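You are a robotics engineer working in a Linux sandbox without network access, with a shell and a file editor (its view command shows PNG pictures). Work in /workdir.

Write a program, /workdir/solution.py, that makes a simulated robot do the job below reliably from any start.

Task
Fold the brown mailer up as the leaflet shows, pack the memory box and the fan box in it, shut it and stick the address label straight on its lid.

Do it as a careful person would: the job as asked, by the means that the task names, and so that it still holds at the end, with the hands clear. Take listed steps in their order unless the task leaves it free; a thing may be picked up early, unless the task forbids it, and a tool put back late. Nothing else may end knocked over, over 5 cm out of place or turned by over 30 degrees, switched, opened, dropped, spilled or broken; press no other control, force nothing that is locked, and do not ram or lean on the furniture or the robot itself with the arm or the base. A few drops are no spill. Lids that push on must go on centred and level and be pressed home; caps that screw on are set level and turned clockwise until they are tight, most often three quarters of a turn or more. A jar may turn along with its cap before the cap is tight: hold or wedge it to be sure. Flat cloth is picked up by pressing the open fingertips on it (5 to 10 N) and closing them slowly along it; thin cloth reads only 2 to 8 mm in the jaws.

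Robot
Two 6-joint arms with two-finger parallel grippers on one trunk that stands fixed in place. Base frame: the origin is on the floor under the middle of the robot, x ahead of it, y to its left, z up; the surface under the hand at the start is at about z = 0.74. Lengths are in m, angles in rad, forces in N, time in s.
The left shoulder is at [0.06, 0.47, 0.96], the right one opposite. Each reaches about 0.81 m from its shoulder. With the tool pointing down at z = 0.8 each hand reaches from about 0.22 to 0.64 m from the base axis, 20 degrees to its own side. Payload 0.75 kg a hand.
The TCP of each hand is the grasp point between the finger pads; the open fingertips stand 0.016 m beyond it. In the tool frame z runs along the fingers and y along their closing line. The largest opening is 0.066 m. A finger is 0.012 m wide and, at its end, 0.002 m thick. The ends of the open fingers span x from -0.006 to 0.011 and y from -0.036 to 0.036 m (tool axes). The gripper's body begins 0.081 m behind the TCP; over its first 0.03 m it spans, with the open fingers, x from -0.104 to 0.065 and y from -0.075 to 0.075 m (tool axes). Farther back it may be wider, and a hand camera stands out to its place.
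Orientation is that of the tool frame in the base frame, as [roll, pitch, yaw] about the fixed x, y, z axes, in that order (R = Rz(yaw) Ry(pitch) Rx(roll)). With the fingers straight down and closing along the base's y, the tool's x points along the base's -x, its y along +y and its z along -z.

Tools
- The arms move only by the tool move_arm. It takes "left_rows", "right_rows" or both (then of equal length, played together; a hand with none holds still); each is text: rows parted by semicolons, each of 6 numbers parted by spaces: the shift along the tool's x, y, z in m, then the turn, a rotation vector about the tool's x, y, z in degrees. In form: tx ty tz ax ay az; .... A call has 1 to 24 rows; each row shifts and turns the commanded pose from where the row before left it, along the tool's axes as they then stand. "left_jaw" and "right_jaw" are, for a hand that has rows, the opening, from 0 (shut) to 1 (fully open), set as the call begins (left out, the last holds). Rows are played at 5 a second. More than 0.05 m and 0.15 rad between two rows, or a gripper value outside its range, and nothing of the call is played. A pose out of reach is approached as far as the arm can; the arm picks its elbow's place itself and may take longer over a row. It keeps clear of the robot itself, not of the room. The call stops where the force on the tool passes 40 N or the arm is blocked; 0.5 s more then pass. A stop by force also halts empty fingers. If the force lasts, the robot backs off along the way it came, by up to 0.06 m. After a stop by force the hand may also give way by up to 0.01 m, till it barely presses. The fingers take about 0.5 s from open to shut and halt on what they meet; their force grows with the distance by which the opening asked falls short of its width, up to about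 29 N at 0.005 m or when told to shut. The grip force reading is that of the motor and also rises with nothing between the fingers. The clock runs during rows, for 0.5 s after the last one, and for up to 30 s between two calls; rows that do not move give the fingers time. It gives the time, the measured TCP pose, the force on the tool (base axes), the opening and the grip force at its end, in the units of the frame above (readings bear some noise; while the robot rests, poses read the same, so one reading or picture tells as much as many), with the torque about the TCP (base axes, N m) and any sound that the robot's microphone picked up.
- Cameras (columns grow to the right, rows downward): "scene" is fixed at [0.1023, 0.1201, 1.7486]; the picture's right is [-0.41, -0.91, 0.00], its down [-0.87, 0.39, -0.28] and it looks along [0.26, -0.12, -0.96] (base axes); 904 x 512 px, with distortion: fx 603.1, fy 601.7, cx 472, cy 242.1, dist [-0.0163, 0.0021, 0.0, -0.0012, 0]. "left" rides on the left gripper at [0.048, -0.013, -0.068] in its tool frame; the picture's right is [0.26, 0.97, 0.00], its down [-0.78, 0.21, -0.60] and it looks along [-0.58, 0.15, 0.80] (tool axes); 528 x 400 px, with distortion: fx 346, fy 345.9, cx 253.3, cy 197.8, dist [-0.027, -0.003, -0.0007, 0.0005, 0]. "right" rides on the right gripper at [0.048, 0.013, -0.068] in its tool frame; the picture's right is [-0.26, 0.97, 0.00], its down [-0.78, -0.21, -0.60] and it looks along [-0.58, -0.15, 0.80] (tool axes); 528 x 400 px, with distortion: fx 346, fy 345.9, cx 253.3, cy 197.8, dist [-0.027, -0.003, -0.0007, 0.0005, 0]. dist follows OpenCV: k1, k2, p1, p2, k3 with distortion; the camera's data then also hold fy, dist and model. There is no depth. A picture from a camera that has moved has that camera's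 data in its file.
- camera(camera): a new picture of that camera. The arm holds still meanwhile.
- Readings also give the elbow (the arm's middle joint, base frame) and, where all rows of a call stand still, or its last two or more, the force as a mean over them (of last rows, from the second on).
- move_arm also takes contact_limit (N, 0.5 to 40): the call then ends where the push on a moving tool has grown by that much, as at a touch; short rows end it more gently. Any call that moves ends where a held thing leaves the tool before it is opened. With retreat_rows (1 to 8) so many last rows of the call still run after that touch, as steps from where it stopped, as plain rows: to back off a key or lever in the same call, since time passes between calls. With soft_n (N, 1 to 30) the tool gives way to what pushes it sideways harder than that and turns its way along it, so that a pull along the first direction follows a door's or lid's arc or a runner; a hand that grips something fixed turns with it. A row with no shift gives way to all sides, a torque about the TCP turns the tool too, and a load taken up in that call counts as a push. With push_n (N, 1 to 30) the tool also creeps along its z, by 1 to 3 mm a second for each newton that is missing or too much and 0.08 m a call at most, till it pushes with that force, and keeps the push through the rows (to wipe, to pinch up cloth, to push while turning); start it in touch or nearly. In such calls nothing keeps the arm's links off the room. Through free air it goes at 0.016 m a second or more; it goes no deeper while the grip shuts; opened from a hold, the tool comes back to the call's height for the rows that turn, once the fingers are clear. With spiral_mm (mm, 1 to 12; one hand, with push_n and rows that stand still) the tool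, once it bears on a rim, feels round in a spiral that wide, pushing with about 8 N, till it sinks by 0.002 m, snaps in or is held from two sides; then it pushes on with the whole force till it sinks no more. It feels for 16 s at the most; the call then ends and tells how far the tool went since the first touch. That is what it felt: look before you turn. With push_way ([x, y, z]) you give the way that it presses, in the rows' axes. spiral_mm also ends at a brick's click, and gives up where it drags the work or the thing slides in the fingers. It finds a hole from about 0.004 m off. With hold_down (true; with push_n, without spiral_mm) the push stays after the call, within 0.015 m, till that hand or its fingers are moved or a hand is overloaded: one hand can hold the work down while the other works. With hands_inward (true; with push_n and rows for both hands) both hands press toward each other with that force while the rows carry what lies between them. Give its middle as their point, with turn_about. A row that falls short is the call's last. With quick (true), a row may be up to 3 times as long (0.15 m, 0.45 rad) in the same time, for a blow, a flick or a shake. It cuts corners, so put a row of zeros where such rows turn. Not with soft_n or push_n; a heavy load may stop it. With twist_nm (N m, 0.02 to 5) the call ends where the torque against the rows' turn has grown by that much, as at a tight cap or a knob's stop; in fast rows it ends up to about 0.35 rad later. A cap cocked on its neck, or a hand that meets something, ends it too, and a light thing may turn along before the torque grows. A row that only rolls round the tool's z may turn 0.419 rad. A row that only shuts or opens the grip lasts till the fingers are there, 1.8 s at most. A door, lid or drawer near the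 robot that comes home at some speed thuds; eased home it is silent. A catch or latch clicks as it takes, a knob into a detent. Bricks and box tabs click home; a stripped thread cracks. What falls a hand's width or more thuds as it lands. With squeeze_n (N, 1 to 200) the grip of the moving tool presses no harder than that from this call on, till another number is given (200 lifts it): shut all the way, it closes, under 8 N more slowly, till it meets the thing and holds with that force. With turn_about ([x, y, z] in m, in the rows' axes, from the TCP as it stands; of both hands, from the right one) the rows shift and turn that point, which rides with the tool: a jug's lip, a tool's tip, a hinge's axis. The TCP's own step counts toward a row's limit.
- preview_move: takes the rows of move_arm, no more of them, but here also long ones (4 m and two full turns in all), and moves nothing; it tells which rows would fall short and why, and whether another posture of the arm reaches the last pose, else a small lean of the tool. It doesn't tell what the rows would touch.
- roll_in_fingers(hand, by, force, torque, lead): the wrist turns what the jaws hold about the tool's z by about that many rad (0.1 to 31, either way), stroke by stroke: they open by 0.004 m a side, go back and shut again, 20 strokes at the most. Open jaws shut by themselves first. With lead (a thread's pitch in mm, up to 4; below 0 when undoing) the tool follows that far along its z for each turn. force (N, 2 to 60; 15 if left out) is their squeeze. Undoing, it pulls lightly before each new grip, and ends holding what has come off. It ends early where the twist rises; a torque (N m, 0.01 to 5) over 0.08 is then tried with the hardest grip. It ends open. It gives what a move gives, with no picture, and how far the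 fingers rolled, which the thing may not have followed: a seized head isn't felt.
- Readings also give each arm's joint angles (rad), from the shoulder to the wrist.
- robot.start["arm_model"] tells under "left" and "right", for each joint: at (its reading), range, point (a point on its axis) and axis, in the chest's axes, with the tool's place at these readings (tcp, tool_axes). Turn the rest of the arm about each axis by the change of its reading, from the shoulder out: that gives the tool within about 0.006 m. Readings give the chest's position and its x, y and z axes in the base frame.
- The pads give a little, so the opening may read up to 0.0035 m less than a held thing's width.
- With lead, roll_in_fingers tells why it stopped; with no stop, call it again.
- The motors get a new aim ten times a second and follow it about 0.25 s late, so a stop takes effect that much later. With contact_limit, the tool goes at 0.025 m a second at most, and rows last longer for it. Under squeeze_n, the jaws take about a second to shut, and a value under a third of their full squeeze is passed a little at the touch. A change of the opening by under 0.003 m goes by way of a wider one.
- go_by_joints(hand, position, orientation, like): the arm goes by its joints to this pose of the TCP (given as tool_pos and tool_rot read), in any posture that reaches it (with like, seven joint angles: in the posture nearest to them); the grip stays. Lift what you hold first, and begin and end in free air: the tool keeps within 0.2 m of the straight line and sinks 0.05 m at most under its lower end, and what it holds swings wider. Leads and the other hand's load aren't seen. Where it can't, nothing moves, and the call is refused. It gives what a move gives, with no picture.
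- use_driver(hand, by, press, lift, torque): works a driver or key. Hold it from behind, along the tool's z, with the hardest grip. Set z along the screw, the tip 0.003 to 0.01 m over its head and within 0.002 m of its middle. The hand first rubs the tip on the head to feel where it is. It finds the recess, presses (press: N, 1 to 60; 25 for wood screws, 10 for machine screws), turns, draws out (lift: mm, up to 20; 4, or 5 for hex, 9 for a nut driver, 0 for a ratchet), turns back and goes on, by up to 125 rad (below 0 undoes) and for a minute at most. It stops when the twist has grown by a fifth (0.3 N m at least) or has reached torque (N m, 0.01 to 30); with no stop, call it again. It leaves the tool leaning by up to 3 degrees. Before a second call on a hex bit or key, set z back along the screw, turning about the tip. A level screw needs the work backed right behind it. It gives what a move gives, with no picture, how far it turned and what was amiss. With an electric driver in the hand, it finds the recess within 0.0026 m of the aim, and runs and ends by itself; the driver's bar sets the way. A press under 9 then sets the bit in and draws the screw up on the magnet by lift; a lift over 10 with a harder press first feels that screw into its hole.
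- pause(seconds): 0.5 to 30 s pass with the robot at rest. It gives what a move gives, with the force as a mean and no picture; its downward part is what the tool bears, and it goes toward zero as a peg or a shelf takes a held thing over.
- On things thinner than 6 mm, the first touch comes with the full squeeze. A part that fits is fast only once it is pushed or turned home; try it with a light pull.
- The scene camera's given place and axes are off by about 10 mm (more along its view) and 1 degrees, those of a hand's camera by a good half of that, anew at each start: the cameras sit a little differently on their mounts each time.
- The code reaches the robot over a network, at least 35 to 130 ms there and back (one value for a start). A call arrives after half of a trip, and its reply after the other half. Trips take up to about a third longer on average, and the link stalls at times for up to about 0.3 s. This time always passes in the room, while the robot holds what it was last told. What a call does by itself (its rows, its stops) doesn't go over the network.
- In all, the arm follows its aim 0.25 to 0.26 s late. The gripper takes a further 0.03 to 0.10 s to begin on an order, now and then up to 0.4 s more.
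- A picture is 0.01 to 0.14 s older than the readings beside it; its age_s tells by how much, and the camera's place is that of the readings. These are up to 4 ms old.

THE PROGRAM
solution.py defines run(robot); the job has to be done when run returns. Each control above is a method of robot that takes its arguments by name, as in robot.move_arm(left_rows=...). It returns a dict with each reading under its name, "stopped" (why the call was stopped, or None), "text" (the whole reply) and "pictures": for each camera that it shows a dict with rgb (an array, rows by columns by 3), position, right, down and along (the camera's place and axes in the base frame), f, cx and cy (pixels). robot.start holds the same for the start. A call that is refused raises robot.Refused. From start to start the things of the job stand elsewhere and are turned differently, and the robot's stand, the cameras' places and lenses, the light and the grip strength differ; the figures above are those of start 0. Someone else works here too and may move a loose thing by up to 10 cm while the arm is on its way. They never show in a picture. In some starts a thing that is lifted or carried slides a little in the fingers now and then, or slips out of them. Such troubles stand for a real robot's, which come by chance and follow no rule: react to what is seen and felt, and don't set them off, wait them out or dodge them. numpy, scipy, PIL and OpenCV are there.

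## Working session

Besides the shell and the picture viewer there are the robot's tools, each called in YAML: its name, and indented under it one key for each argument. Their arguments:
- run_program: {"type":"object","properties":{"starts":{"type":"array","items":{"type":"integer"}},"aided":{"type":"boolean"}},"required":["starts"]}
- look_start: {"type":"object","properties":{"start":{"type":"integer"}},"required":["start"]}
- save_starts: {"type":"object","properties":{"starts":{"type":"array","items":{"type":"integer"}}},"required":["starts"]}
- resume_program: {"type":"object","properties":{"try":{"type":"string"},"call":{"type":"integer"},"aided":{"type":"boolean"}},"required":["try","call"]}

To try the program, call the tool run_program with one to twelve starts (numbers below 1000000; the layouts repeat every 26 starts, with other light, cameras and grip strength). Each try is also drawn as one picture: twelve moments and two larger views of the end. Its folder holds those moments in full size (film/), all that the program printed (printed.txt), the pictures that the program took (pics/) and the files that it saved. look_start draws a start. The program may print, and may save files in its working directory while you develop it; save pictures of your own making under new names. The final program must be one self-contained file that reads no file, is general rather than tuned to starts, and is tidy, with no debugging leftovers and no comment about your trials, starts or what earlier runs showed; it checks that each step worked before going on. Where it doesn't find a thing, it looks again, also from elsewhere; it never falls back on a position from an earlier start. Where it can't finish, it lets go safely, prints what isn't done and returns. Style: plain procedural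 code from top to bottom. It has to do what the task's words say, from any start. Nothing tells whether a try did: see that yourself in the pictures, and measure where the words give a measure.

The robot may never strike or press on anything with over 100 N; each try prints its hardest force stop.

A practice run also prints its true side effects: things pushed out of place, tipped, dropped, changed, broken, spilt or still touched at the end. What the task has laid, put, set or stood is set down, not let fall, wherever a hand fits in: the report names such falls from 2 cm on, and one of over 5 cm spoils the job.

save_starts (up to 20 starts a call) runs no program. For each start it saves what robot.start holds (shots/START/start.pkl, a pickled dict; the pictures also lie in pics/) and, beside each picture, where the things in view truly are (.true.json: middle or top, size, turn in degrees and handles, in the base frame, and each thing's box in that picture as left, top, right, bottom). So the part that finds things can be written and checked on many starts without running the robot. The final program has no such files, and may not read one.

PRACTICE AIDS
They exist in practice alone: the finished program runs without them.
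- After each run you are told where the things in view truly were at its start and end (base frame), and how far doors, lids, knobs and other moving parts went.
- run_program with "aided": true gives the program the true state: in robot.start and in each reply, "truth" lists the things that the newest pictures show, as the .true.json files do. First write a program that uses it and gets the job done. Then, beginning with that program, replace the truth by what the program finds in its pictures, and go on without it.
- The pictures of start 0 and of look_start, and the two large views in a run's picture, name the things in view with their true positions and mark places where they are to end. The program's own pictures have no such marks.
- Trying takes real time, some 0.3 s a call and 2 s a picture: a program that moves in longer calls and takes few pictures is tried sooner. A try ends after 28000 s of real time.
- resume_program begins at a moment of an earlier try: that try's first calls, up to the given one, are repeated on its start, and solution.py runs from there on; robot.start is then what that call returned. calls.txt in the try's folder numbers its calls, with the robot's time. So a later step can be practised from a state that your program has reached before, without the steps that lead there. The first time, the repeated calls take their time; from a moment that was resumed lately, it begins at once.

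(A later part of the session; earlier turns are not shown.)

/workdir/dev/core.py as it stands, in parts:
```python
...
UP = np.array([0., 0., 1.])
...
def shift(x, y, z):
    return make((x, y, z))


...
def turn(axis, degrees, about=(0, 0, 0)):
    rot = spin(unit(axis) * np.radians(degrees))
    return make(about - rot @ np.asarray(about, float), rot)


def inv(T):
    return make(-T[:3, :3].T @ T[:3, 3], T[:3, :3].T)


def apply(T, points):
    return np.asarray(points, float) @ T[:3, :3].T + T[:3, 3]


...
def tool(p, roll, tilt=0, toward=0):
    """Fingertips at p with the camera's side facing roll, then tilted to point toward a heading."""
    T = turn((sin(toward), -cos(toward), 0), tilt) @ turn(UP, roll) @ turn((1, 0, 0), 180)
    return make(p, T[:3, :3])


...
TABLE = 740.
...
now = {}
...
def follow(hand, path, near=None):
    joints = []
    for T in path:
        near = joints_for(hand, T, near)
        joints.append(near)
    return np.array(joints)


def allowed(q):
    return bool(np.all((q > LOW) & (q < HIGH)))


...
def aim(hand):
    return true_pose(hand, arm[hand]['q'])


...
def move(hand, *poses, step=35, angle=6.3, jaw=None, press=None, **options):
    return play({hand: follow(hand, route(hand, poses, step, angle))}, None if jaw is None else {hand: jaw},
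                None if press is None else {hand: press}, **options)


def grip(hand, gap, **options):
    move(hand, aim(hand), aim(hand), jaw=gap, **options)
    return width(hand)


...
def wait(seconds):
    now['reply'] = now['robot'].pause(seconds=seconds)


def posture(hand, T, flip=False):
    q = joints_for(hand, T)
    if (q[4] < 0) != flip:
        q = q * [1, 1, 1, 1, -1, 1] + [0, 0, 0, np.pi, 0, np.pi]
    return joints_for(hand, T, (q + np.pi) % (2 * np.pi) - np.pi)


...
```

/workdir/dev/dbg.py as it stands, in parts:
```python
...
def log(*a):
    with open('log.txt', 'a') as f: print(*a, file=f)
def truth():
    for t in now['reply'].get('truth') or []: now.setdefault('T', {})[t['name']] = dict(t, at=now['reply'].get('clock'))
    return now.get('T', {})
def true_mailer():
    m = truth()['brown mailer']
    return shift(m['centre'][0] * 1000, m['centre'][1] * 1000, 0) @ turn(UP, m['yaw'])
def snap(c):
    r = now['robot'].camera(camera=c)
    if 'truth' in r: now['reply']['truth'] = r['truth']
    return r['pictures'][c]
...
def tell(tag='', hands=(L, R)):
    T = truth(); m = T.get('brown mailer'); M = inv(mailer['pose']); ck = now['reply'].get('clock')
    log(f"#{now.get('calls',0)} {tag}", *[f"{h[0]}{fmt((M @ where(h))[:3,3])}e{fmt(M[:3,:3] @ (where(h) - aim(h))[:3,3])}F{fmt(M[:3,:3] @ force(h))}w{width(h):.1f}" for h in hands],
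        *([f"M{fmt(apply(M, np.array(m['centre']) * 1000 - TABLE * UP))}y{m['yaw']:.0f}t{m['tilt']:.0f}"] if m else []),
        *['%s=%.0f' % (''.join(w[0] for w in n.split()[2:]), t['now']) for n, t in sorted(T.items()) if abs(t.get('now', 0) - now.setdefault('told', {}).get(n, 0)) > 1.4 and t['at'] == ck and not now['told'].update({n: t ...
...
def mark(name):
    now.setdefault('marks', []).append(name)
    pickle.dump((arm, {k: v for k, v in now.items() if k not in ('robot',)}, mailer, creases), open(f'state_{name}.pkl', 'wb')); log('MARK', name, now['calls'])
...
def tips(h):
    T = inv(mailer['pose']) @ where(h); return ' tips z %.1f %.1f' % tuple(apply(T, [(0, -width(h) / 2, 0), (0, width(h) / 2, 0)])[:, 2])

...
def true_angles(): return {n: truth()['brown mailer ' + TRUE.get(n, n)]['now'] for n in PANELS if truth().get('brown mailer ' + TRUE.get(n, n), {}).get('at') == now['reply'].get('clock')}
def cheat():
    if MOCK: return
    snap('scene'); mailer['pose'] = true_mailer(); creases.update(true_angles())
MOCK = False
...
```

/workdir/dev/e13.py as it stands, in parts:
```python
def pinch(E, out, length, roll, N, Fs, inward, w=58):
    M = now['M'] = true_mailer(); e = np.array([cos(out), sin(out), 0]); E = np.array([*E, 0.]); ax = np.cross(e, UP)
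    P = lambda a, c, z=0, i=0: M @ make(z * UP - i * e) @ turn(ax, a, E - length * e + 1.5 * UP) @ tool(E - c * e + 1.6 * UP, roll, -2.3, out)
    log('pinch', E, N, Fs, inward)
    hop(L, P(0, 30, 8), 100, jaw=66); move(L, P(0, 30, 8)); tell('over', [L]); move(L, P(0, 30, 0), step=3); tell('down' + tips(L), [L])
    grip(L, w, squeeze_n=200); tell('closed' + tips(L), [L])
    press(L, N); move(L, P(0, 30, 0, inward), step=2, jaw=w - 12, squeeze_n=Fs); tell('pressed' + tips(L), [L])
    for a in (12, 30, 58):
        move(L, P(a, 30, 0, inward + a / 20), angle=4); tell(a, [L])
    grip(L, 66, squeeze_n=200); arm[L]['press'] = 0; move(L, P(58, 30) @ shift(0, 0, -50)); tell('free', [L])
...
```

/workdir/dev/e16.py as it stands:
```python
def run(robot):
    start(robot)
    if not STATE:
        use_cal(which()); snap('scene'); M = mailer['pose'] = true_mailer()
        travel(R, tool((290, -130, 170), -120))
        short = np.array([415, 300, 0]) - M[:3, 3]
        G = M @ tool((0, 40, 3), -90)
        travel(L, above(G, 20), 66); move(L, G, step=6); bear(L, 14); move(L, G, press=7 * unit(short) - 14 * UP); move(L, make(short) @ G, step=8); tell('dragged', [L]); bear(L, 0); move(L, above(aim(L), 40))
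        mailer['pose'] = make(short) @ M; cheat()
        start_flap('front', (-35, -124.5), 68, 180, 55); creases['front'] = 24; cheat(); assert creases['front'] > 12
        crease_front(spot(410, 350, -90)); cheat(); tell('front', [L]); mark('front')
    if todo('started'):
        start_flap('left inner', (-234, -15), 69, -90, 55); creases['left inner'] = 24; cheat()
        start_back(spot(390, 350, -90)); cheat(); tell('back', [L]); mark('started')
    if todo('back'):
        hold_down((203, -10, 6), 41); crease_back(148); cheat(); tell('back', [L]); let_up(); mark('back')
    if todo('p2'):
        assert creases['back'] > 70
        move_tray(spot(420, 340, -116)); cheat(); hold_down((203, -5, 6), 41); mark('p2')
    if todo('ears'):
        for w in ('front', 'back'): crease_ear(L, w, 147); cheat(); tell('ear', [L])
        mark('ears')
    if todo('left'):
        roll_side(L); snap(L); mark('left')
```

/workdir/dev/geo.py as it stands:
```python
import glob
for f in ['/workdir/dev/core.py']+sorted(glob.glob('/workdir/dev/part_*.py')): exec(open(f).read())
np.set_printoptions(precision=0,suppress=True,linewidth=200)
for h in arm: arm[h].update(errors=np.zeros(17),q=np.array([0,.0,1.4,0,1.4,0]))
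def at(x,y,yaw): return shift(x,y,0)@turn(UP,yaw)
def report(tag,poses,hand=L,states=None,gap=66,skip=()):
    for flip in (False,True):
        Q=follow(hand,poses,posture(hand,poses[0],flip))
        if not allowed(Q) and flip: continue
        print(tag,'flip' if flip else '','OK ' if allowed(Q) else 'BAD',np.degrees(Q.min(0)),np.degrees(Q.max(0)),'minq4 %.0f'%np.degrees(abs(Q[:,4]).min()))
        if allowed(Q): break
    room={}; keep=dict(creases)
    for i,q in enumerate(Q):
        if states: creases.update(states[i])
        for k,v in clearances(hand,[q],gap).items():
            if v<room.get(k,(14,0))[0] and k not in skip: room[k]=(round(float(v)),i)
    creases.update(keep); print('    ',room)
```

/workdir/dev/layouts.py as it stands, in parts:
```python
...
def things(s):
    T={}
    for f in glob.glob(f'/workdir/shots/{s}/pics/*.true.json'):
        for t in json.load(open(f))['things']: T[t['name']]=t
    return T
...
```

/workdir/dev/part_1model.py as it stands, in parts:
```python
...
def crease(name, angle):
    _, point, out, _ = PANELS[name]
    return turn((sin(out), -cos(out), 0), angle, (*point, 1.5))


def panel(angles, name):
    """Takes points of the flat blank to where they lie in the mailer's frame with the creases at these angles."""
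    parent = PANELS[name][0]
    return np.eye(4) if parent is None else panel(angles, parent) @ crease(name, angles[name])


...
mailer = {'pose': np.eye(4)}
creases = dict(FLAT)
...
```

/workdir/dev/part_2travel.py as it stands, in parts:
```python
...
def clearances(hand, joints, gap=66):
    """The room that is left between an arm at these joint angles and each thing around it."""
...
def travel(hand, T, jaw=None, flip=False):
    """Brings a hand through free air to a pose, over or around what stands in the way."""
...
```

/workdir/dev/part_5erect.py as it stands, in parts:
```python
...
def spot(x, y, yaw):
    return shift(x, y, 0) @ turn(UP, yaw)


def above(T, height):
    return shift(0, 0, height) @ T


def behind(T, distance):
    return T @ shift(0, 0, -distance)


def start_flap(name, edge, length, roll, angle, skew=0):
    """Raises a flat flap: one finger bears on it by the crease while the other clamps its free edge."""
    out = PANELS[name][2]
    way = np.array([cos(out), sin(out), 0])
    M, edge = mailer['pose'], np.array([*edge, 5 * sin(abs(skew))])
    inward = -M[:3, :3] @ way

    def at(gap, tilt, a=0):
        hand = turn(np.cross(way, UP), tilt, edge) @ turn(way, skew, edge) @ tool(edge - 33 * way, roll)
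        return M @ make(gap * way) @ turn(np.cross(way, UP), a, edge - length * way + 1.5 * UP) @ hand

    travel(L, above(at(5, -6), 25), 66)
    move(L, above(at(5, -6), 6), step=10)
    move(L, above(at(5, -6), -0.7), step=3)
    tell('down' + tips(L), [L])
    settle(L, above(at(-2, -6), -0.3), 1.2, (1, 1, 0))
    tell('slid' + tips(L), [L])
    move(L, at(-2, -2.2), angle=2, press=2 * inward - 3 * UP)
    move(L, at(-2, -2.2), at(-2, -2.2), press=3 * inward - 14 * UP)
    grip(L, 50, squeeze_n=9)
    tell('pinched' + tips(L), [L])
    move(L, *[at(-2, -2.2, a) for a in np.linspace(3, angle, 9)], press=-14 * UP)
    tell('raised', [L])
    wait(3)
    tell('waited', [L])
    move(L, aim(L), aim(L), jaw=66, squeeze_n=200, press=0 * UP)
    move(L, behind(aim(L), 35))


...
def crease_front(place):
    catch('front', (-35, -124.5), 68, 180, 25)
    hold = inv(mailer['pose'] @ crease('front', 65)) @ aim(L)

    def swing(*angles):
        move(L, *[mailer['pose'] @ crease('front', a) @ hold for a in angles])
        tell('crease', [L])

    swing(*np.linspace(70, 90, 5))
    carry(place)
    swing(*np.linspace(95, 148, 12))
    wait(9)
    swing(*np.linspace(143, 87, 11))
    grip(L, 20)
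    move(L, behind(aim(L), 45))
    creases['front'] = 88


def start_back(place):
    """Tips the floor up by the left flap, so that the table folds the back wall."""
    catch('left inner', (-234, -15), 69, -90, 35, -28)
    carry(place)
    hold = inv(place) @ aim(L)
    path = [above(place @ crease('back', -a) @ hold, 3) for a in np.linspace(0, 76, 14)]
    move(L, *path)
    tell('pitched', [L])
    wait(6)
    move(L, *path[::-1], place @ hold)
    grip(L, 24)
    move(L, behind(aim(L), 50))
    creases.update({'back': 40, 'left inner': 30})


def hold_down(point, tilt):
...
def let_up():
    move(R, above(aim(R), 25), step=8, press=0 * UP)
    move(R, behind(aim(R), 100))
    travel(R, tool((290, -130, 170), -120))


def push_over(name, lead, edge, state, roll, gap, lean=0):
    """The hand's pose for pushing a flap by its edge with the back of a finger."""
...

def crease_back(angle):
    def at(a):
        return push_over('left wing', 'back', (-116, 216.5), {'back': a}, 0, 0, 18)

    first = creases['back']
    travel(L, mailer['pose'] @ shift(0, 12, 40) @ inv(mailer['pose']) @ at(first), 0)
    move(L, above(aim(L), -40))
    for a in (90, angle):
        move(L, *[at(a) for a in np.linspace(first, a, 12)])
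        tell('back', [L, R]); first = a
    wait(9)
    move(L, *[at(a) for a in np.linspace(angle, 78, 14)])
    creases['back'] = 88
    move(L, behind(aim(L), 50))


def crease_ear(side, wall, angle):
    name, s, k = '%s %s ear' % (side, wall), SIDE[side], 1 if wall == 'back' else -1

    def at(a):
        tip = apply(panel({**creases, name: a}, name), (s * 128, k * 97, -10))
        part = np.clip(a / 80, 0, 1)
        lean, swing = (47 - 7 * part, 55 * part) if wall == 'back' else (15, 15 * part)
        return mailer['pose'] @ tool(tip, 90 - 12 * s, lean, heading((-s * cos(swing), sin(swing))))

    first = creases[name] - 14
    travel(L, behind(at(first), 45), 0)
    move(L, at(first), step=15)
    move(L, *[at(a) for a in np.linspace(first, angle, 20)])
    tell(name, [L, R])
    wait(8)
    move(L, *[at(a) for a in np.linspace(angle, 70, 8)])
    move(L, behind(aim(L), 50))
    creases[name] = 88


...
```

```bash
cd /workdir && dev/r 4 0.7
```

```text
runs/025_start0 17:10:26
#9 dragged l(-66,91,3)e(-10,8,0)F(5,-8,16)w66.2 M(-58,48,1)y-90t0
#15 down tips z -0.2 6.8 l(-34,-96,3)e(1,1,1)F(0,-0,8)w66.2 M(0,0,1)y-90t0
#19 slid tips z -0.0 6.0 l(-39,-84,3)e(-2,-3,-0)F(-2,-4,4)w66.2 M(-1,6,2)y-90t0
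#22 pinched tips z -0.4 2.4 l(-37,-87,1)e(-2,3,-0)F(-0,-1,13)w60.7 M(-1,6,2)y-90t0
#23 raised l(-37,-72,32)e(-2,3,2)F(-3,-11,28)w60.6 M(-1,6,2)y-90t0 fw=54
#24 waited l(-37,-72,32)e(-2,3,2)F(-2,-11,27)w60.6 M(-1,6,2)y-90t0
#29 closing l(-35,-102,16)e(0,-2,-0)F(-1,-4,3)w38.1 M(0,0,2)y-90t0 fw=26
#30 caught l(-35,-76,45)e(0,1,1)F(-1,-2,-3)w2.7 M(-1,4,2)y-90t1 fw=60
#31 crease l(-35,-54,50)e(0,2,1)F(-2,-4,4)w2.9 M(-1,5,1)y-90t0 fw=86
#32 carried l(-32,-53,51)e(3,4,3)F(2,6,-2)w2.9 M(3,6,2)y-91t1
#33 crease l(-32,-15,33)e(3,2,7)F(-1,-11,14)w3.0 M(2,3,1)y-90t0 fw=140 lfe=-5 rfe=-5
#35 crease l(-34,-57,50)e(1,2,2)F(1,4,-3)w2.4 M(0,1,2)y-90t0 fw=87 lfe=-6 rfe=-6
#38 front l(-35,-61,93)e(0,2,-0)F(-1,-1,-4)w20.4 M(0,0,2)y-90t0 fw=86
MARK front 38
#41 down tips z 6.9 -0.1 l(-205,-15,3)e(1,-0,1)F(0,-3,7)w65.6 M(0,0,2)y-90t0
#45 slid tips z 8.1 1.1 l(-199,-16,5)e(2,2,1)F(-1,7,-4)w65.7 M(7,2,2)y-90t0
#48 pinched tips z 2.5 -0.2 l(-196,-15,1)e(3,0,-0)F(-4,-3,17)w60.2 M(11,3,2)y-89t0
#49 raised l(-181,-19,24)e(3,-4,-7)F(-5,-4,16)w48.8 M(13,7,2)y-88t0 fw=83
#50 waited l(-181,-19,23)e(3,-4,-7)F(-4,-4,16)w48.8 M(13,7,2)y-88t0
#55 closing l(-213,-13,16)e(-4,2,6)F(-0,-11,22)w35.9 M(2,3,2)y-89t0
#56 caught l(-193,-12,40)e(-2,3,1)F(-3,3,-5)w0.0 M(2,3,2)y-89t0
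#57 carried l(-191,-13,40)e(-0,2,1)F(-1,3,-6)w0.0 M(16,33,2)y-89t0
#58 pitched l(-190,76,83)e(1,1,0)F(4,-12,3)w0.0 M(16,33,2)y-89t0
#63 back l(-234,-66,76)e(-0,2,0)F(-0,1,-4)w24.1 M(0,0,2)y-89t0
MARK started 63
```

```bash
cd /workdir && python3 - <<'P'
s=open('dev/part_5erect.py').read()
s=s.replace("press=3 * inward - 14 * UP","press=5 * inward - 22 * UP").replace("np.linspace(3, angle, 9)], press=-14 * UP","np.linspace(3, angle, 9)], press=-10 * UP")
s=s.replace("tell('pinched' + tips(L), [L])","tell('pinched' + tips(L) + ' g%.1f' % now['reply']['left_grip_force'], [L])")
s=s.replace("    grip(L, 50, squeeze_n=9)","    tell('pressed' + tips(L), [L])\n    grip(L, 50, squeeze_n=9)")
open('dev/part_5erect.py','w').write(s)
P
sed -i "s/start_flap('left inner', (-234, -15), 69, -90, 55); creases\['left inner'\] = 24; cheat()/start_flap('left inner', (-234, 0), 67, -90, 55); creases['left inner'] = 24; cheat(); assert slope('left inner') > 12/" dev/e16.py
dev/b e16 025_start0 front
```

```text
17:10:55runs/025_start0/state_front.pkl counter 38 clock 68.5 [['37', '68.5', 's', 'move_arm'], ['38', '68.6', 's', 'camera']]
```

resume_program:
  try: "025_start0"
  call: 37
  aided: true

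```text
start 0: the program crashed; ended at 201 s after 56 calls; force stops 0; side effects: mailer right inner is still touched; picture: runs/026_start0/film.png
truly, at the start (base frame, m): brown mailer middle [0.372, 0.244, 0.741], turned -90.0 degrees; memory box middle [0.349, -0.075, 0.748], turned 179.0 degrees; brown mailer inside top [0.376, 0.244, 0.743], turned -90.0 degrees; fan box middle [0.486, -0.017, 0.751], turned 91.0 degrees; address label middle [0.357, -0.228, 0.815], turned -115.0 degrees; brown mailer back wall middle [0.463, 0.244, 0.741], turned to -0.0 degrees (shut 90.0, open 0.0); brown mailer right back ear middle [0.462, 0.129, 0.741], turned to 0.0 degrees (shut 90.0, open 0.0); brown mailer lid middle [0.552, 0.244, 0.741], turned to -0.0 degrees (shut 90.0, open 0.0); brown mailer left back ear middle [0.461, 0.359, 0.741], turned to 0.0 degrees (shut 90.0, open 0.0); brown mailer right outer wall middle [0.373, 0.116, 0.741], turned to -0.0 degrees (shut 90.0, open 0.0); brown mailer right inner wall middle [0.373, 0.042, 0.741], turned to 0.0 degrees (shut 90.0, open 0.0); brown mailer left outer wall middle [0.372, 0.371, 0.741], turned to -0.0 degrees (shut 90.0, open 0.0); brown mailer front wall middle [0.282, 0.243, 0.741], turned to 0.0 degrees (shut 90.0, open 0.0); label feeder middle [0.381, -0.24, 0.777], turned -115.0 degrees; brown mailer right lid wing middle [0.552, 0.137, 0.741], turned to 0.0 degrees (shut 90.0, open 0.0); brown mailer left lid wing middle [0.551, 0.351, 0.741], turned to 0.0 degrees (shut 90.0, open 0.0)
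truly, at the end (base frame, m): brown mailer middle [0.474, 0.344, 0.76], turned -100.0 degrees; memory box middle [0.349, -0.075, 0.748], turned 179.0 degrees; brown mailer inside top [0.478, 0.344, 0.761], turned -100.0 degrees; fan box middle [0.486, -0.017, 0.751], turned 91.0 degrees; address label middle [0.357, -0.228, 0.815], turned -115.0 degrees; brown mailer right inner wall middle [0.438, 0.146, 0.759], turned to -0.3 degrees (shut 90.0, open 0.0); brown mailer left front ear middle [0.448, 0.466, 0.811], turned to -3.8 degrees (shut 90.0, open 0.0); brown mailer right wall top middle [0.445, 0.182, 0.76], turned to -1.9 degrees (shut 90.0, open 0.0); brown mailer right outer wall middle [0.451, 0.219, 0.76], turned to -0.0 degrees (shut 90.0, open 0.0); brown mailer right front ear middle [0.407, 0.24, 0.811], turned to -6.4 degrees (shut 90.0, open 0.0); brown mailer left outer wall middle [0.496, 0.47, 0.761], turned to 0.3 degrees (shut 90.0, open 0.0); brown mailer left wall top middle [0.503, 0.507, 0.761], turned to -0.1 degrees (shut 90.0, open 0.0); brown mailer left inner wall middle [0.513, 0.539, 0.774], turned to 24.5 degrees (shut 90.0, open 0.0); brown mailer front wall middle [0.43, 0.352, 0.812], turned to 86.1 degrees (shut 90.0, open 0.0); brown mailer right back ear middle [0.534, 0.217, 0.757], turned to 0.6 degrees (shut 90.0, open 0.0); brown mailer left back ear middle [0.575, 0.443, 0.757], turned to 1.1 degrees (shut 90.0, open 0.0)
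truly, parts that move: brown mailer back wall turns from 90 (shut) to 0 (open) degrees: -0 at the start, -0.1 to 71.3 on the way, 46.6 at the end; brown mailer right back ear turns from 90 (shut) to 0 (open) degrees: 0 at the start, 0 to 0.6 on the way, 0.6 at the end; brown mailer lid turns from 90 (shut) to 0 (open) degrees: -0 at the start, -0.2 to 4.1 on the way, -0.1 at the end; brown mailer left back ear turns from 90 (shut) to 0 (open) degrees: 0 at the start, 0 to 1.4 on the way, 1.1 at the end; brown mailer right outer wall turns from 90 (shut) to 0 (open) degrees: -0 at the start, -3.5 to 1.7 on the way, -0 at the end; brown mailer right inner wall turns from 90 (shut) to 0 (open) degrees: 0 at the start, -8.6 to 0 on the way, -0.3 at the end; brown mailer left outer wall turns from 90 (shut) to 0 (open) degrees: -0 at the start, -0.2 to 5.2 on the way, 0.3 at the end; brown mailer front wall turns from 90 (shut) to 0 (open) degrees: 0 at the start, 0 to 144.7 on the way, 86.1 at the end
Traceback (most recent call last):
  File "solution.py", line 766, in run
    for w in ('front', 'back'): crease_ear(L, w, 147); cheat(); tell('ear', [L])
                                ~~~~~~~~~~^^^^^^^^^^^
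  File "solution.py", line 640, in crease_ear
    travel(L, behind(at(first), 45), 0)
    ~~~~~~^^^^^^^^^^^^^^^^^^^^^^^^^^^^^
  File "solution.py", line 465, in travel
    raise Failed('the %s hand finds no free way' % hand)
<run_path>.Failed: the left hand finds no free way
```

```bash
cd /workdir && dev/r 4 0.7
```

```text
runs/026_start0 17:14:47
#41 down tips z 7.5 0.1 l(-205,-1,4)e(1,-1,1)F(1,-4,9)w65.7 M(0,0,2)y-90t0
#43 slid tips z 7.3 0.2 l(-199,1,4)e(0,2,1)F(-2,6,-4)w66.0 M(3,1,2)y-90t0
#45 pressed tips z 2.7 -0.3 l(-195,2,1)e(4,2,-0)F(-9,3,21)w66.0 M(7,2,2)y-90t0
#46 pinched tips z 2.8 -0.0 g7.8 l(-195,2,1)e(4,2,0)F(-8,-1,20)w63.2 M(8,2,1)y-90t0
#47 raised l(-176,2,29)e(9,2,-0)F(1,-6,21)w63.0 M(14,6,2)y-88t0 liw=53
#48 waited l(-176,2,29)e(9,2,-0)F(0,-5,22)w63.0 M(14,6,2)y-88t0
#53 closing l(-208,-16,14)e(-0,-1,-2)F(1,-4,5)w34.7 M(0,0,2)y-89t0 liw=26
#54 caught l(-193,-12,40)e(-2,3,1)F(-4,3,-6)w1.6 M(-3,-1,2)y-90t1 liw=44 low=5 lwt=6
#55 carried l(-192,-13,40)e(-1,2,1)F(-1,2,-6)w1.6 M(-2,-1,2)y-90t1
#56 pitched l(-192,77,82)e(-1,2,-1)F(4,-12,3)w2.2 M(-2,46,63)y-92t75 bw=71 liw=45 low=0 l=4
#61 back l(-222,-31,75)e(-2,3,-0)F(-1,2,-5)w23.8 M(0,-0,30)y-88t30 bw=30 liw=24 lwt=-1 l=-0
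MARK started 61
#67 back l(-116,67,142)e(-0,2,0)F(-1,8,-1)w0.0 r(197,-13,16)e(-6,-3,10)F(-8,4,19)w66.2 M(-4,12,25)y-89t16 riw=-7 row=-2 rwt=-7
#68 back l(-117,-57,78)e(-1,2,1)F(1,0,3)w0.0 r(197,-13,16)e(-6,-3,10)F(-7,3,20)w66.2 M(-4,12,25)y-90t16
#72 back l(-134,83,185)e(-2,3,-1)F(0,-0,-4)w0.0 M(0,0,26)y-90t15
MARK back 75
#80 carried l(-34,-60,37)e(1,-0,-0)F(2,-5,2)w0.1 M(-19,10,30)y-96t29 row=0 rwt=-1
MARK p2 86
#90 left front ear l(-94,-26,42)e(-29,3,-2)F(-15,5,0)w0.0 r(201,-5,14)e(-2,-0,8)F(2,1,24)w66.2 M(-1,25,23)y-100t19 bw=46 fw=88 riw=-0
#94 ear l(-123,-62,90)e(-0,2,-2)F(0,-0,-5)w0.0 M(0,0,20)y-100t19 fw=86 lfe=-4
```

```bash
cd /workdir
python3 - <<'P'
exec(open('/workdir/dev/layouts.py').read().split("if __name__")[0])
for s in range(26):
    T=things(s); m=T['brown mailer']; M=at(m['centre'][0]*1000,m['centre'][1]*1000,m['yaw']); mailer['pose']=M
    out=[]
    for H in ([tool((-201,0,3),-90),turn((0,1,0),55,(-167,0,0))@tool((-201,0,3),-90)],[behind(tool((-207,-15,18),-90,35,0)@turn((0,1,0),-28),d) for d in (0,35)],[behind(tool((-207,-15,18),-90,20,0)@turn((0,1,0),-20),d) for d in (0,35)]):
        H=[M@h for h in H]; Q=follow(L,H,posture(L,H[0])); out.append('%s %4.0f'%('ok ' if allowed(Q) else 'BAD',clearances(L,Q)['platform']+25))
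    print(s,M[:2,3],'%.0f'%m['yaw'],apply(M,(-234,0,0))[:2],out)
P
python3 dev/layouts.py
```

```text
0 [372. 244.] -90 [372. 478.] ['ok   135', 'ok    56', 'ok    77']
1 [364. 248.] -72 [292. 471.] ['ok    58', 'ok     0', 'ok     0']
2 [467. 465.] -115 [566. 677.] ['ok   256', 'ok   222', 'ok   255']
3 [366. 288.] -98 [399. 520.] ['ok   139', 'ok    89', 'ok   108']
4 [346. 212.] -74 [282. 437.] ['ok    47', 'BAD    0', 'ok     0']
5 [384. 199.] -90 [384. 433.] ['ok   147', 'ok    68', 'ok    89']
6 [408. 241.] -68 [320. 458.] ['ok    89', 'ok     0', 'ok    24']
7 [473. 372.] -47 [313. 543.] ['ok    94', 'ok     0', 'ok    29']
8 [467. 271.] -20 [247. 351.] ['ok    30', 'ok     0', 'BAD    0']
9 [406. 350.] -65 [307. 562.] ['ok    77', 'ok     0', 'ok    13']
10 [400. 376.] -106 [464. 601.] ['ok   185', 'ok   159', 'ok   172']
11 [388. 398.] -84 [364. 631.] ['ok   127', 'ok    42', 'ok    66']
12 [314. 224.] -87 [302. 458.] ['ok    65', 'ok     0', 'ok    11']
13 [327. 325.] -94 [343. 558.] ['ok    95', 'ok    31', 'ok    53']
14 [364. 230.] -73 [296. 454.] ['ok    62', 'ok     0', 'ok     2']
15 [359. 376.] -85 [339. 609.] ['ok   102', 'ok    18', 'ok    43']
16 [455. 312.] -78 [406. 541.] ['ok   171', 'ok    81', 'ok   104']
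17 [418. 257.] -78 [369. 486.] ['ok   134', 'ok    44', 'ok    69']
18 [399. 343.] -84 [375. 576.] ['ok   138', 'ok    53', 'ok    76']
19 [434. 330.] -93 [446. 564.] ['ok   201', 'ok   133', 'ok   151']
20 [356. 236.] -77 [303. 464.] ['ok    68', 'ok     0', 'ok    10']
21 [353. 404.] -97 [382. 636.] ['ok   125', 'ok    71', 'ok    92']
22 [404. 285.] -58 [280. 483.] ['ok    53', 'BAD    0', 'ok     0']
23 [391. 336.] -102 [440. 565.] ['ok   170', 'ok   131', 'ok   148']
24 [417. 270.] -67 [326. 485.] ['ok    94', 'ok     0', 'ok    29']
25 [404. 244.] -95 [424. 477.] ['ok   173', 'ok   112', 'ok   132']
```

View /tmp/a.png

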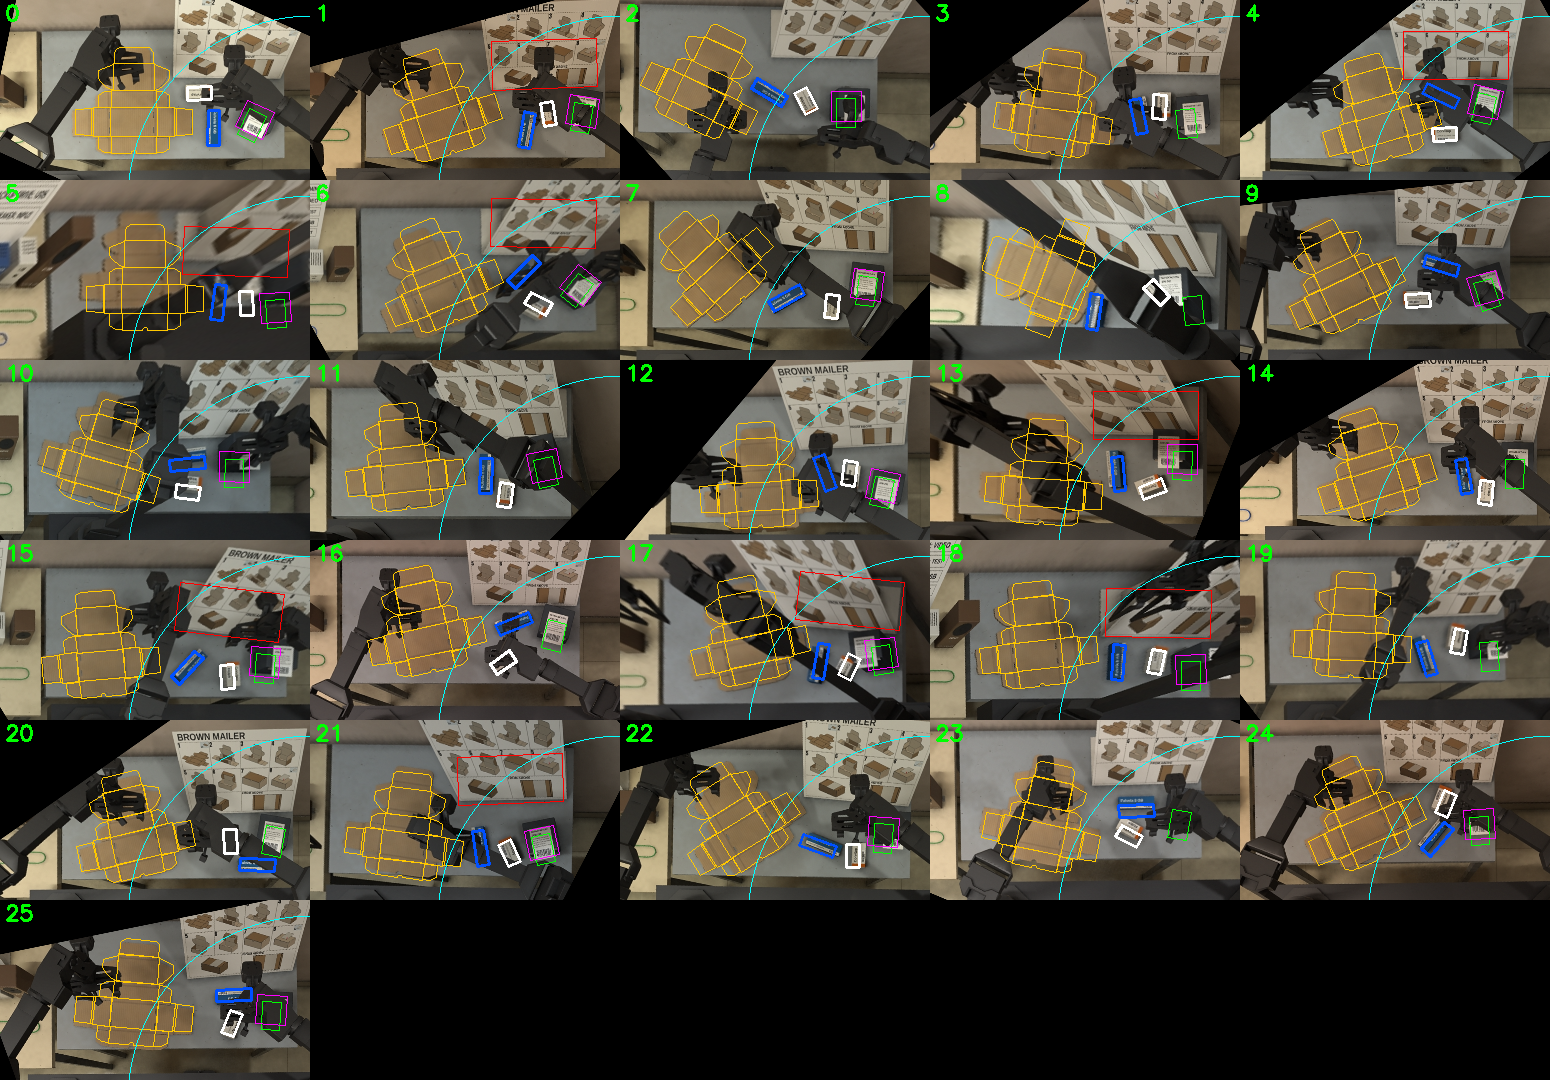

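```bash
cd /workdir
python3 - <<'P'
s=open('dev/part_5erect.py').read()
s=s.replace("""    move(L, *path[::-1], place @ hold)
""","""    move(L, *path[::-1], place @ hold)
    hold_down((203, -10, 6), 41)
""")
s=s.replace("swing(*np.linspace(95, 148, 12))","swing(*np.linspace(95, 151, 12))")
open('dev/part_5erect.py','w').write(s)
s=open('dev/e16.py').read()
s=s.replace("hold_down((203, -10, 6), 41); crease_back","crease_back").replace("spot(390, 350, -90)","spot(380, 350, -90)").replace("let_up(); mark('back')","assert creases['back'] > 70 and (MOCK or 'back' in true_angles()); let_up(); mark('back')")
open('dev/e16.py','w').write(s)
s=open('dev/dbg.py').read()
s=s.replace("    snap('scene'); mailer['pose'] = true_mailer(); creases.update(true_angles())","    snap('scene'); mailer['pose'] = true_mailer(); creases.update(true_angles())")
open('dev/dbg.py','w').write(s)
P
dev/b e16 025_start0 front
```

```text
17:15:38runs/025_start0/state_front.pkl counter 38 clock 68.5 [['37', '68.5', 's', 'move_arm'], ['38', '68.6', 's', 'camera']]
```

resume_program:
  try: "025_start0"
  call: 37
  aided: true

```text
start 0: the program crashed; ended at 152 s after 36 calls; force stops 0; side effects: mailer right inner is still touched; picture: runs/027_start0/film.png
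truly, at the start (base frame, m): brown mailer middle [0.372, 0.244, 0.741], turned -90.0 degrees; memory box middle [0.349, -0.075, 0.748], turned 179.0 degrees; brown mailer inside top [0.376, 0.244, 0.743], turned -90.0 degrees; fan box middle [0.486, -0.017, 0.751], turned 91.0 degrees; address label middle [0.357, -0.228, 0.815], turned -115.0 degrees; brown mailer back wall middle [0.463, 0.244, 0.741], turned to -0.0 degrees (shut 90.0, open 0.0); brown mailer right back ear middle [0.462, 0.129, 0.741], turned to 0.0 degrees (shut 90.0, open 0.0); brown mailer lid middle [0.552, 0.244, 0.741], turned to -0.0 degrees (shut 90.0, open 0.0); brown mailer left back ear middle [0.461, 0.359, 0.741], turned to 0.0 degrees (shut 90.0, open 0.0); brown mailer right outer wall middle [0.373, 0.116, 0.741], turned to -0.0 degrees (shut 90.0, open 0.0); brown mailer right inner wall middle [0.373, 0.042, 0.741], turned to 0.0 degrees (shut 90.0, open 0.0); brown mailer left outer wall middle [0.372, 0.371, 0.741], turned to -0.0 degrees (shut 90.0, open 0.0); brown mailer front wall middle [0.282, 0.243, 0.741], turned to 0.0 degrees (shut 90.0, open 0.0); label feeder middle [0.381, -0.24, 0.777], turned -115.0 degrees; brown mailer right lid wing middle [0.552, 0.137, 0.741], turned to 0.0 degrees (shut 90.0, open 0.0); brown mailer left lid wing middle [0.551, 0.351, 0.741], turned to 0.0 degrees (shut 90.0, open 0.0)
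truly, at the end (base frame, m): brown mailer middle [0.374, 0.351, 0.742], turned -90.0 degrees; memory box middle [0.349, -0.075, 0.748], turned 179.0 degrees; brown mailer inside top [0.378, 0.351, 0.743], turned -90.0 degrees; fan box middle [0.486, -0.017, 0.751], turned 91.0 degrees; address label middle [0.357, -0.228, 0.815], turned -115.0 degrees; brown mailer right inner wall middle [0.376, 0.15, 0.741], turned to 0.3 degrees (shut 90.0, open 0.0); brown mailer right wall top middle [0.376, 0.186, 0.741], turned to -0.2 degrees (shut 90.0, open 0.0); brown mailer right outer wall middle [0.375, 0.224, 0.742], turned to -0.2 degrees (shut 90.0, open 0.0); brown mailer left lid wing middle [0.451, 0.459, 0.862], turned to 1.5 degrees (shut 90.0, open 0.0); brown mailer right front ear middle [0.313, 0.236, 0.774], turned to -6.4 degrees (shut 90.0, open 0.0); brown mailer right back ear middle [0.438, 0.237, 0.774], turned to -1.1 degrees (shut 90.0, open 0.0); brown mailer tuck flap middle [0.467, 0.352, 0.947], turned to 0.4 degrees (shut 90.0, open 0.0); brown mailer lid middle [0.453, 0.352, 0.863], turned to 1.3 degrees (shut 90.0, open 0.0); brown mailer right lid wing middle [0.453, 0.245, 0.863], turned to 1.2 degrees (shut 90.0, open 0.0); brown mailer left back ear middle [0.437, 0.467, 0.773], turned to -1.1 degrees (shut 90.0, open 0.0); brown mailer left inner wall middle [0.373, 0.549, 0.757], turned to 27.2 degrees (shut 90.0, open 0.0)
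truly, parts that move: brown mailer back wall turns from 90 (shut) to 0 (open) degrees: -0 at the start, -0 to 79.2 on the way, 79.2 at the end; brown mailer right back ear turns from 90 (shut) to 0 (open) degrees: 0 at the start, -5.2 to 1 on the way, -1.1 at the end; brown mailer lid turns from 90 (shut) to 0 (open) degrees: -0 at the start, -0 to 8.7 on the way, 1.3 at the end; brown mailer left back ear turns from 90 (shut) to 0 (open) degrees: 0 at the start, -5.2 to 1.4 on the way, -1.1 at the end; brown mailer right outer wall turns from 90 (shut) to 0 (open) degrees: -0 at the start, -0.5 to 0.4 on the way, -0.2 at the end; brown mailer right inner wall turns from 90 (shut) to 0 (open) degrees: 0 at the start, 0 to 0.4 on the way, 0.3 at the end; brown mailer left outer wall turns from 90 (shut) to 0 (open) degrees: -0 at the start, -0.1 to 5.7 on the way, 0.1 at the end; brown mailer front wall turns from 90 (shut) to 0 (open) degrees: 0 at the start, 0 to 85.6 on the way, 85.3 at the end
Traceback (most recent call last):
  File "solution.py", line 762, in run
    crease_back(148); cheat(); tell('back', [L]); assert creases['back'] > 70 and (MOCK or 'back' in true_angles()); let_up(); mark('back')
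                                                         ^^^^^^^^^^^^^^^^^^^^^^^^^^^^^^^^^^^^^^^^^^^^^^^^^^^^^^^^^^
AssertionError
```

```bash
cd /workdir && dev/r 4 0.7 | tail -n +9
```

```text
#56 caught l(-193,-12,39)e(-2,3,-0)F(-4,4,-6)w1.9 M(-5,-1,2)y-89t1 liw=43 low=5 lwt=6
#57 carried l(-192,-12,40)e(-1,3,1)F(-2,3,-5)w1.9 M(-4,-1,2)y-90t0
#58 pitched l(-192,77,84)e(-1,2,1)F(3,-12,3)w2.0 M(-3,45,65)y-92t75 bw=69 low=1 l=6
#66 back l(-215,-36,76)e(0,1,1)F(1,1,-6)w24.0 M(0,0,2)y-90t0 liw=27 lwt=1
MARK started 66
#69 back l(-118,71,149)e(-2,6,7)F(-2,8,4)w0.0 r(205,-12,5)e(-0,-4,-1)F(-6,3,17)w66.1 M(1,-3,1)y-90t0 llw=7 l=9
#70 back l(-116,-55,78)e(0,5,1)F(1,3,5)w0.0 r(205,-13,5)e(-0,-5,-1)F(-7,3,15)w66.1 M(1,-3,2)y-90t0 llw=14
#74 back l(-133,104,186)e(-1,1,-0)F(0,-0,-4)w0.0 M(0,0,2)y-90t0 llw=2 l=1
```

```bash
cd /workdir && python3 - <<'P'
s=open('dev/part_5erect.py').read()
a=s.index('def crease_back'); b=s.index('def crease_ear')
s=s[:a]+'''def crease_back():
    def at(a):
        return push_over('left wing', 'back', (-116, 216.5), {'back': a}, 0, 0, 18)

    def on(u, v, a):
        return mailer['pose'] @ tool(apply(crease('back', a), (u, v, 0)) + (0, 2.3, 0), 0, 18, 0)

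    first = creases['back']
    travel(L, mailer['pose'] @ shift(0, 12, 40) @ inv(mailer['pose']) @ at(first), 0)
    move(L, above(aim(L), -40))
    move(L, *[at(a) for a in np.linspace(first, 142, 20)])
    tell('back', [L, R])
    move(L, on(-70, 175, 142), on(-50, 117, 143), step=12)
    move(L, on(-50, 117, 148), step=2, press=-9 * UP)
    tell('back', [L, R])
    wait(10)
    tell('waited', [L, R])
    move(L, on(-50, 117, 140), step=3, press=0 * UP)
    move(L, on(-70, 175, 140), at(140), step=20)
    move(L, *[at(a) for a in np.linspace(135, 72, 10)])
    creases['back'] = 88
    move(L, behind(aim(L), 50))


'''+s[b:]
open('dev/part_5erect.py','w').write(s)
s=open('dev/e16.py').read()
s=s.replace("crease_back(148)","crease_back()").replace(" and (MOCK or 'back' in true_angles())","")
open('dev/e16.py','w').write(s)
s=open('dev/dbg.py').read()
s=s.replace("creases.update(true_angles())\n","""A = true_angles(); creases.update(A)
    if 'back' not in A and 'lid' in A:
        c = apply(inv(mailer['pose']), np.array(truth()['brown mailer lid']['centre']) * 1000 - TABLE * UP)
        creases['back'] = min(np.arange(0, 160, .5), key=lambda a: np.linalg.norm(apply(panel({**creases, 'back': a}, 'lid'), (0, 179.3, 1.5)) - c)); log('   back', creases['back'])
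""")
open('dev/dbg.py','w').write(s)
P
dev/b e16; python3 dev/mock.py 0; dev/b e16 027_start0 started
```

```text
17:17:43
mock ok 224 s 4 pictures
17:17:48runs/027_start0/state_started.pkl counter 66 clock 127.5 [['64', '127.5', 's', 'move_arm'], ['65', '127.5', 's', 'camera']]
```

resume_program:
  try: "027_start0"
  call: 64
  aided: true

```text
start 0: the program ran to its end; ended at 252 s after 58 calls; force stops 0; side effects: mailer right inner is still touched; picture: runs/028_start0/film.png
truly, at the start (base frame, m): brown mailer middle [0.372, 0.244, 0.741], turned -90.0 degrees; memory box middle [0.349, -0.075, 0.748], turned 179.0 degrees; brown mailer inside top [0.376, 0.244, 0.743], turned -90.0 degrees; fan box middle [0.486, -0.017, 0.751], turned 91.0 degrees; address label middle [0.357, -0.228, 0.815], turned -115.0 degrees; brown mailer back wall middle [0.463, 0.244, 0.741], turned to -0.0 degrees (shut 90.0, open 0.0); brown mailer right back ear middle [0.462, 0.129, 0.741], turned to 0.0 degrees (shut 90.0, open 0.0); brown mailer lid middle [0.552, 0.244, 0.741], turned to -0.0 degrees (shut 90.0, open 0.0); brown mailer left back ear middle [0.461, 0.359, 0.741], turned to 0.0 degrees (shut 90.0, open 0.0); brown mailer right outer wall middle [0.373, 0.116, 0.741], turned to -0.0 degrees (shut 90.0, open 0.0); brown mailer right inner wall middle [0.373, 0.042, 0.741], turned to 0.0 degrees (shut 90.0, open 0.0); brown mailer left outer wall middle [0.372, 0.371, 0.741], turned to -0.0 degrees (shut 90.0, open 0.0); brown mailer front wall middle [0.282, 0.243, 0.741], turned to 0.0 degrees (shut 90.0, open 0.0); label feeder middle [0.381, -0.24, 0.777], turned -115.0 degrees; brown mailer right lid wing middle [0.552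, 0.137, 0.741], turned to 0.0 degrees (shut 90.0, open 0.0); brown mailer left lid wing middle [0.551, 0.351, 0.741], turned to 0.0 degrees (shut 90.0, open 0.0)
truly, at the end (base frame, m): brown mailer middle [0.422, 0.335, 0.742], turned -117.0 degrees; memory box middle [0.349, -0.075, 0.748], turned 179.0 degrees; brown mailer inside top [0.426, 0.333, 0.743], turned -117.0 degrees; fan box middle [0.486, -0.017, 0.751], turned 91.0 degrees; address label middle [0.357, -0.228, 0.815], turned -115.0 degrees; brown mailer right inner wall middle [0.33, 0.156, 0.741], turned to 0.3 degrees (shut 90.0, open 0.0); brown mailer right wall top middle [0.347, 0.188, 0.741], turned to -0.1 degrees (shut 90.0, open 0.0); brown mailer right outer wall middle [0.364, 0.222, 0.742], turned to -0.3 degrees (shut 90.0, open 0.0); brown mailer left front ear middle [0.422, 0.464, 0.774], turned to 1.0 degrees (shut 90.0, open 0.0); brown mailer left back ear middle [0.502, 0.403, 0.779], turned to 73.8 degrees (shut 90.0, open 0.0); brown mailer left lid wing middle [0.545, 0.393, 0.861], turned to 0.8 degrees (shut 90.0, open 0.0); brown mailer right front ear middle [0.315, 0.261, 0.774], turned to -6.3 degrees (shut 90.0, open 0.0); brown mailer left outer wall middle [0.48, 0.449, 0.742], turned to 0.3 degrees (shut 90.0, open 0.0); brown mailer front wall middle [0.369, 0.362, 0.775], turned to 85.5 degrees (shut 90.0, open 0.0); brown mailer right back ear middle [0.437, 0.201, 0.771], turned to -24.7 degrees (shut 90.0, open 0.0); brown mailer left inner wall middle [0.508, 0.503, 0.768], turned to 52.4 degrees (shut 90.0, open 0.0)
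truly, parts that move: brown mailer back wall turns from 90 (shut) to 0 (open) degrees: -0 at the start, -0 to 153.9 on the way, 77 at the end; brown mailer right back ear turns from 90 (shut) to 0 (open) degrees: 0 at the start, -28.8 to 1 on the way, -24.7 at the end; brown mailer lid turns from 90 (shut) to 0 (open) degrees: -0 at the start, -2.7 to 6.5 on the way, 1 at the end; brown mailer left back ear turns from 90 (shut) to 0 (open) degrees: 0 at the start, -50.4 to 125.8 on the way, 73.8 at the end; brown mailer right outer wall turns from 90 (shut) to 0 (open) degrees: -0 at the start, -0.5 to 0.4 on the way, -0.3 at the end; brown mailer right inner wall turns from 90 (shut) to 0 (open) degrees: 0 at the start, 0 to 0.4 on the way, 0.3 at the end; brown mailer left outer wall turns from 90 (shut) to 0 (open) degrees: -0 at the start, -0.1 to 5.7 on the way, 0.3 at the end; brown mailer front wall turns from 90 (shut) to 0 (open) degrees: 0 at the start, 0 to 122.7 on the way, 85.5 at the end
```

```bash
cd /workdir && dev/r 4 0.7
```

```text
runs/028_start0 17:21:37
#69 back l(-116,-48,92)e(-0,2,3)F(2,2,4)w0.0 r(205,-13,5)e(-0,-5,-1)F(-7,2,16)w66.1 M(1,-3,2)y-90t0 llw=7
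#71 back l(-54,13,42)e(-4,5,8)F(-3,-1,28)w0.0 r(206,-11,5)e(1,-3,-1)F(-7,3,17)w66.1 M(2,7,1)y-92t0 bw=146 lbe=-17 llw=1 l=1 rbe=-17
#72 waited l(-55,8,34)e(-5,0,-1)F(-1,-1,12)w0.0 r(207,-12,5)e(2,-4,-1)F(-4,2,16)w66.1 M(2,8,1)y-92t0 bw=154 fw=74 lbe=-50 l=-3
   back 92.5
#77 back l(-136,112,180)e(-1,4,-1)F(-0,1,-3)w0.0 M(0,-0,2)y-91t0 lbe=-25 l=2 rbe=-25
MARK back 80
#85 carried l(-36,-60,37)e(-1,-1,-0)F(2,-6,5)w1.8 M(2,-2,2)y-116t0 bw=89 fw=86
MARK p2 91
#95 left front ear l(-66,-28,44)e(-2,2,0)F(-4,4,-2)w0.1 r(206,-6,5)e(3,-1,-1)F(-3,-0,17)w66.1 M(1,6,2)y-117t0 fw=123
#99 ear l(-129,-39,92)e(-2,1,-1)F(1,-0,-4)w0.1 M(0,0,2)y-117t0 lfe=1
#102 left back ear l(-69,32,50)e(-4,5,7)F(-1,-0,2)w0.1 r(205,-9,5)e(3,-1,-1)F(-2,0,18)w66.1 M(0,0,2)y-117t0 bw=77 fw=86 lbe=125
#106 ear l(-137,2,82)e(-1,1,1)F(-5,5,-3)w0.1 M(0,0,2)y-117t0 lbe=74 liw=26
MARK ears 106
#109 inner l(-253,-15,37)e(-6,1,1)F(-8,6,-3)w65.5 r(205,-9,5)e(3,-1,-1)F(-3,0,19)w66.1 M(0,0,2)y-117t0 liw=48 lwt=8
#110 outer l(-94,-13,106)e(-2,3,2)F(-5,8,-2)w66.1 r(205,-9,5)e(3,-1,-1)F(-1,0,17)w66.1 M(0,0,2)y-117t0 liw=52
#111 over l(-81,-12,74)e(-1,4,1)F(-2,0,2)w66.1 r(205,-9,5)e(3,-1,-1)F(-2,-0,18)w66.1 M(0,0,2)y-117t0 lwt=-0
MARK leftover 112
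#113 110 l(-72,-14,61)e(-1,2,1)F(-1,-0,3)w50.1 M(0,0,2)y-117t0
#114 125 l(-73,-14,49)e(0,2,-0)F(1,1,3)w46.2 M(0,0,2)y-117t0
#115 138 l(-76,-15,40)e(0,1,-0)F(1,-0,2)w40.1 M(0,0,2)y-117t0
#116 150 l(-79,-16,33)e(0,0,-1)F(2,-4,2)w33.2 M(0,0,2)y-117t0
#117 160 l(-84,-14,30)e(-1,2,-0)F(4,-6,2)w25.9 M(0,0,2)y-117t0
#118 170 l(-88,-13,28)e(-1,3,1)F(2,-4,1)w19.1 M(0,0,2)y-117t0
#119 178 l(-90,-14,26)e(-1,2,0)F(3,-6,2)w13.0 M(0,0,2)y-117t0
#120 pinched l(-92,-15,26)e(-2,1,-0)F(2,-5,2)w0.0 M(0,0,2)y-117t0
#122 opened l(-92,-15,26)e(-2,1,-0)F(2,-4,2)w29.9 M(0,0,2)y-117t0
MARK left 124
```

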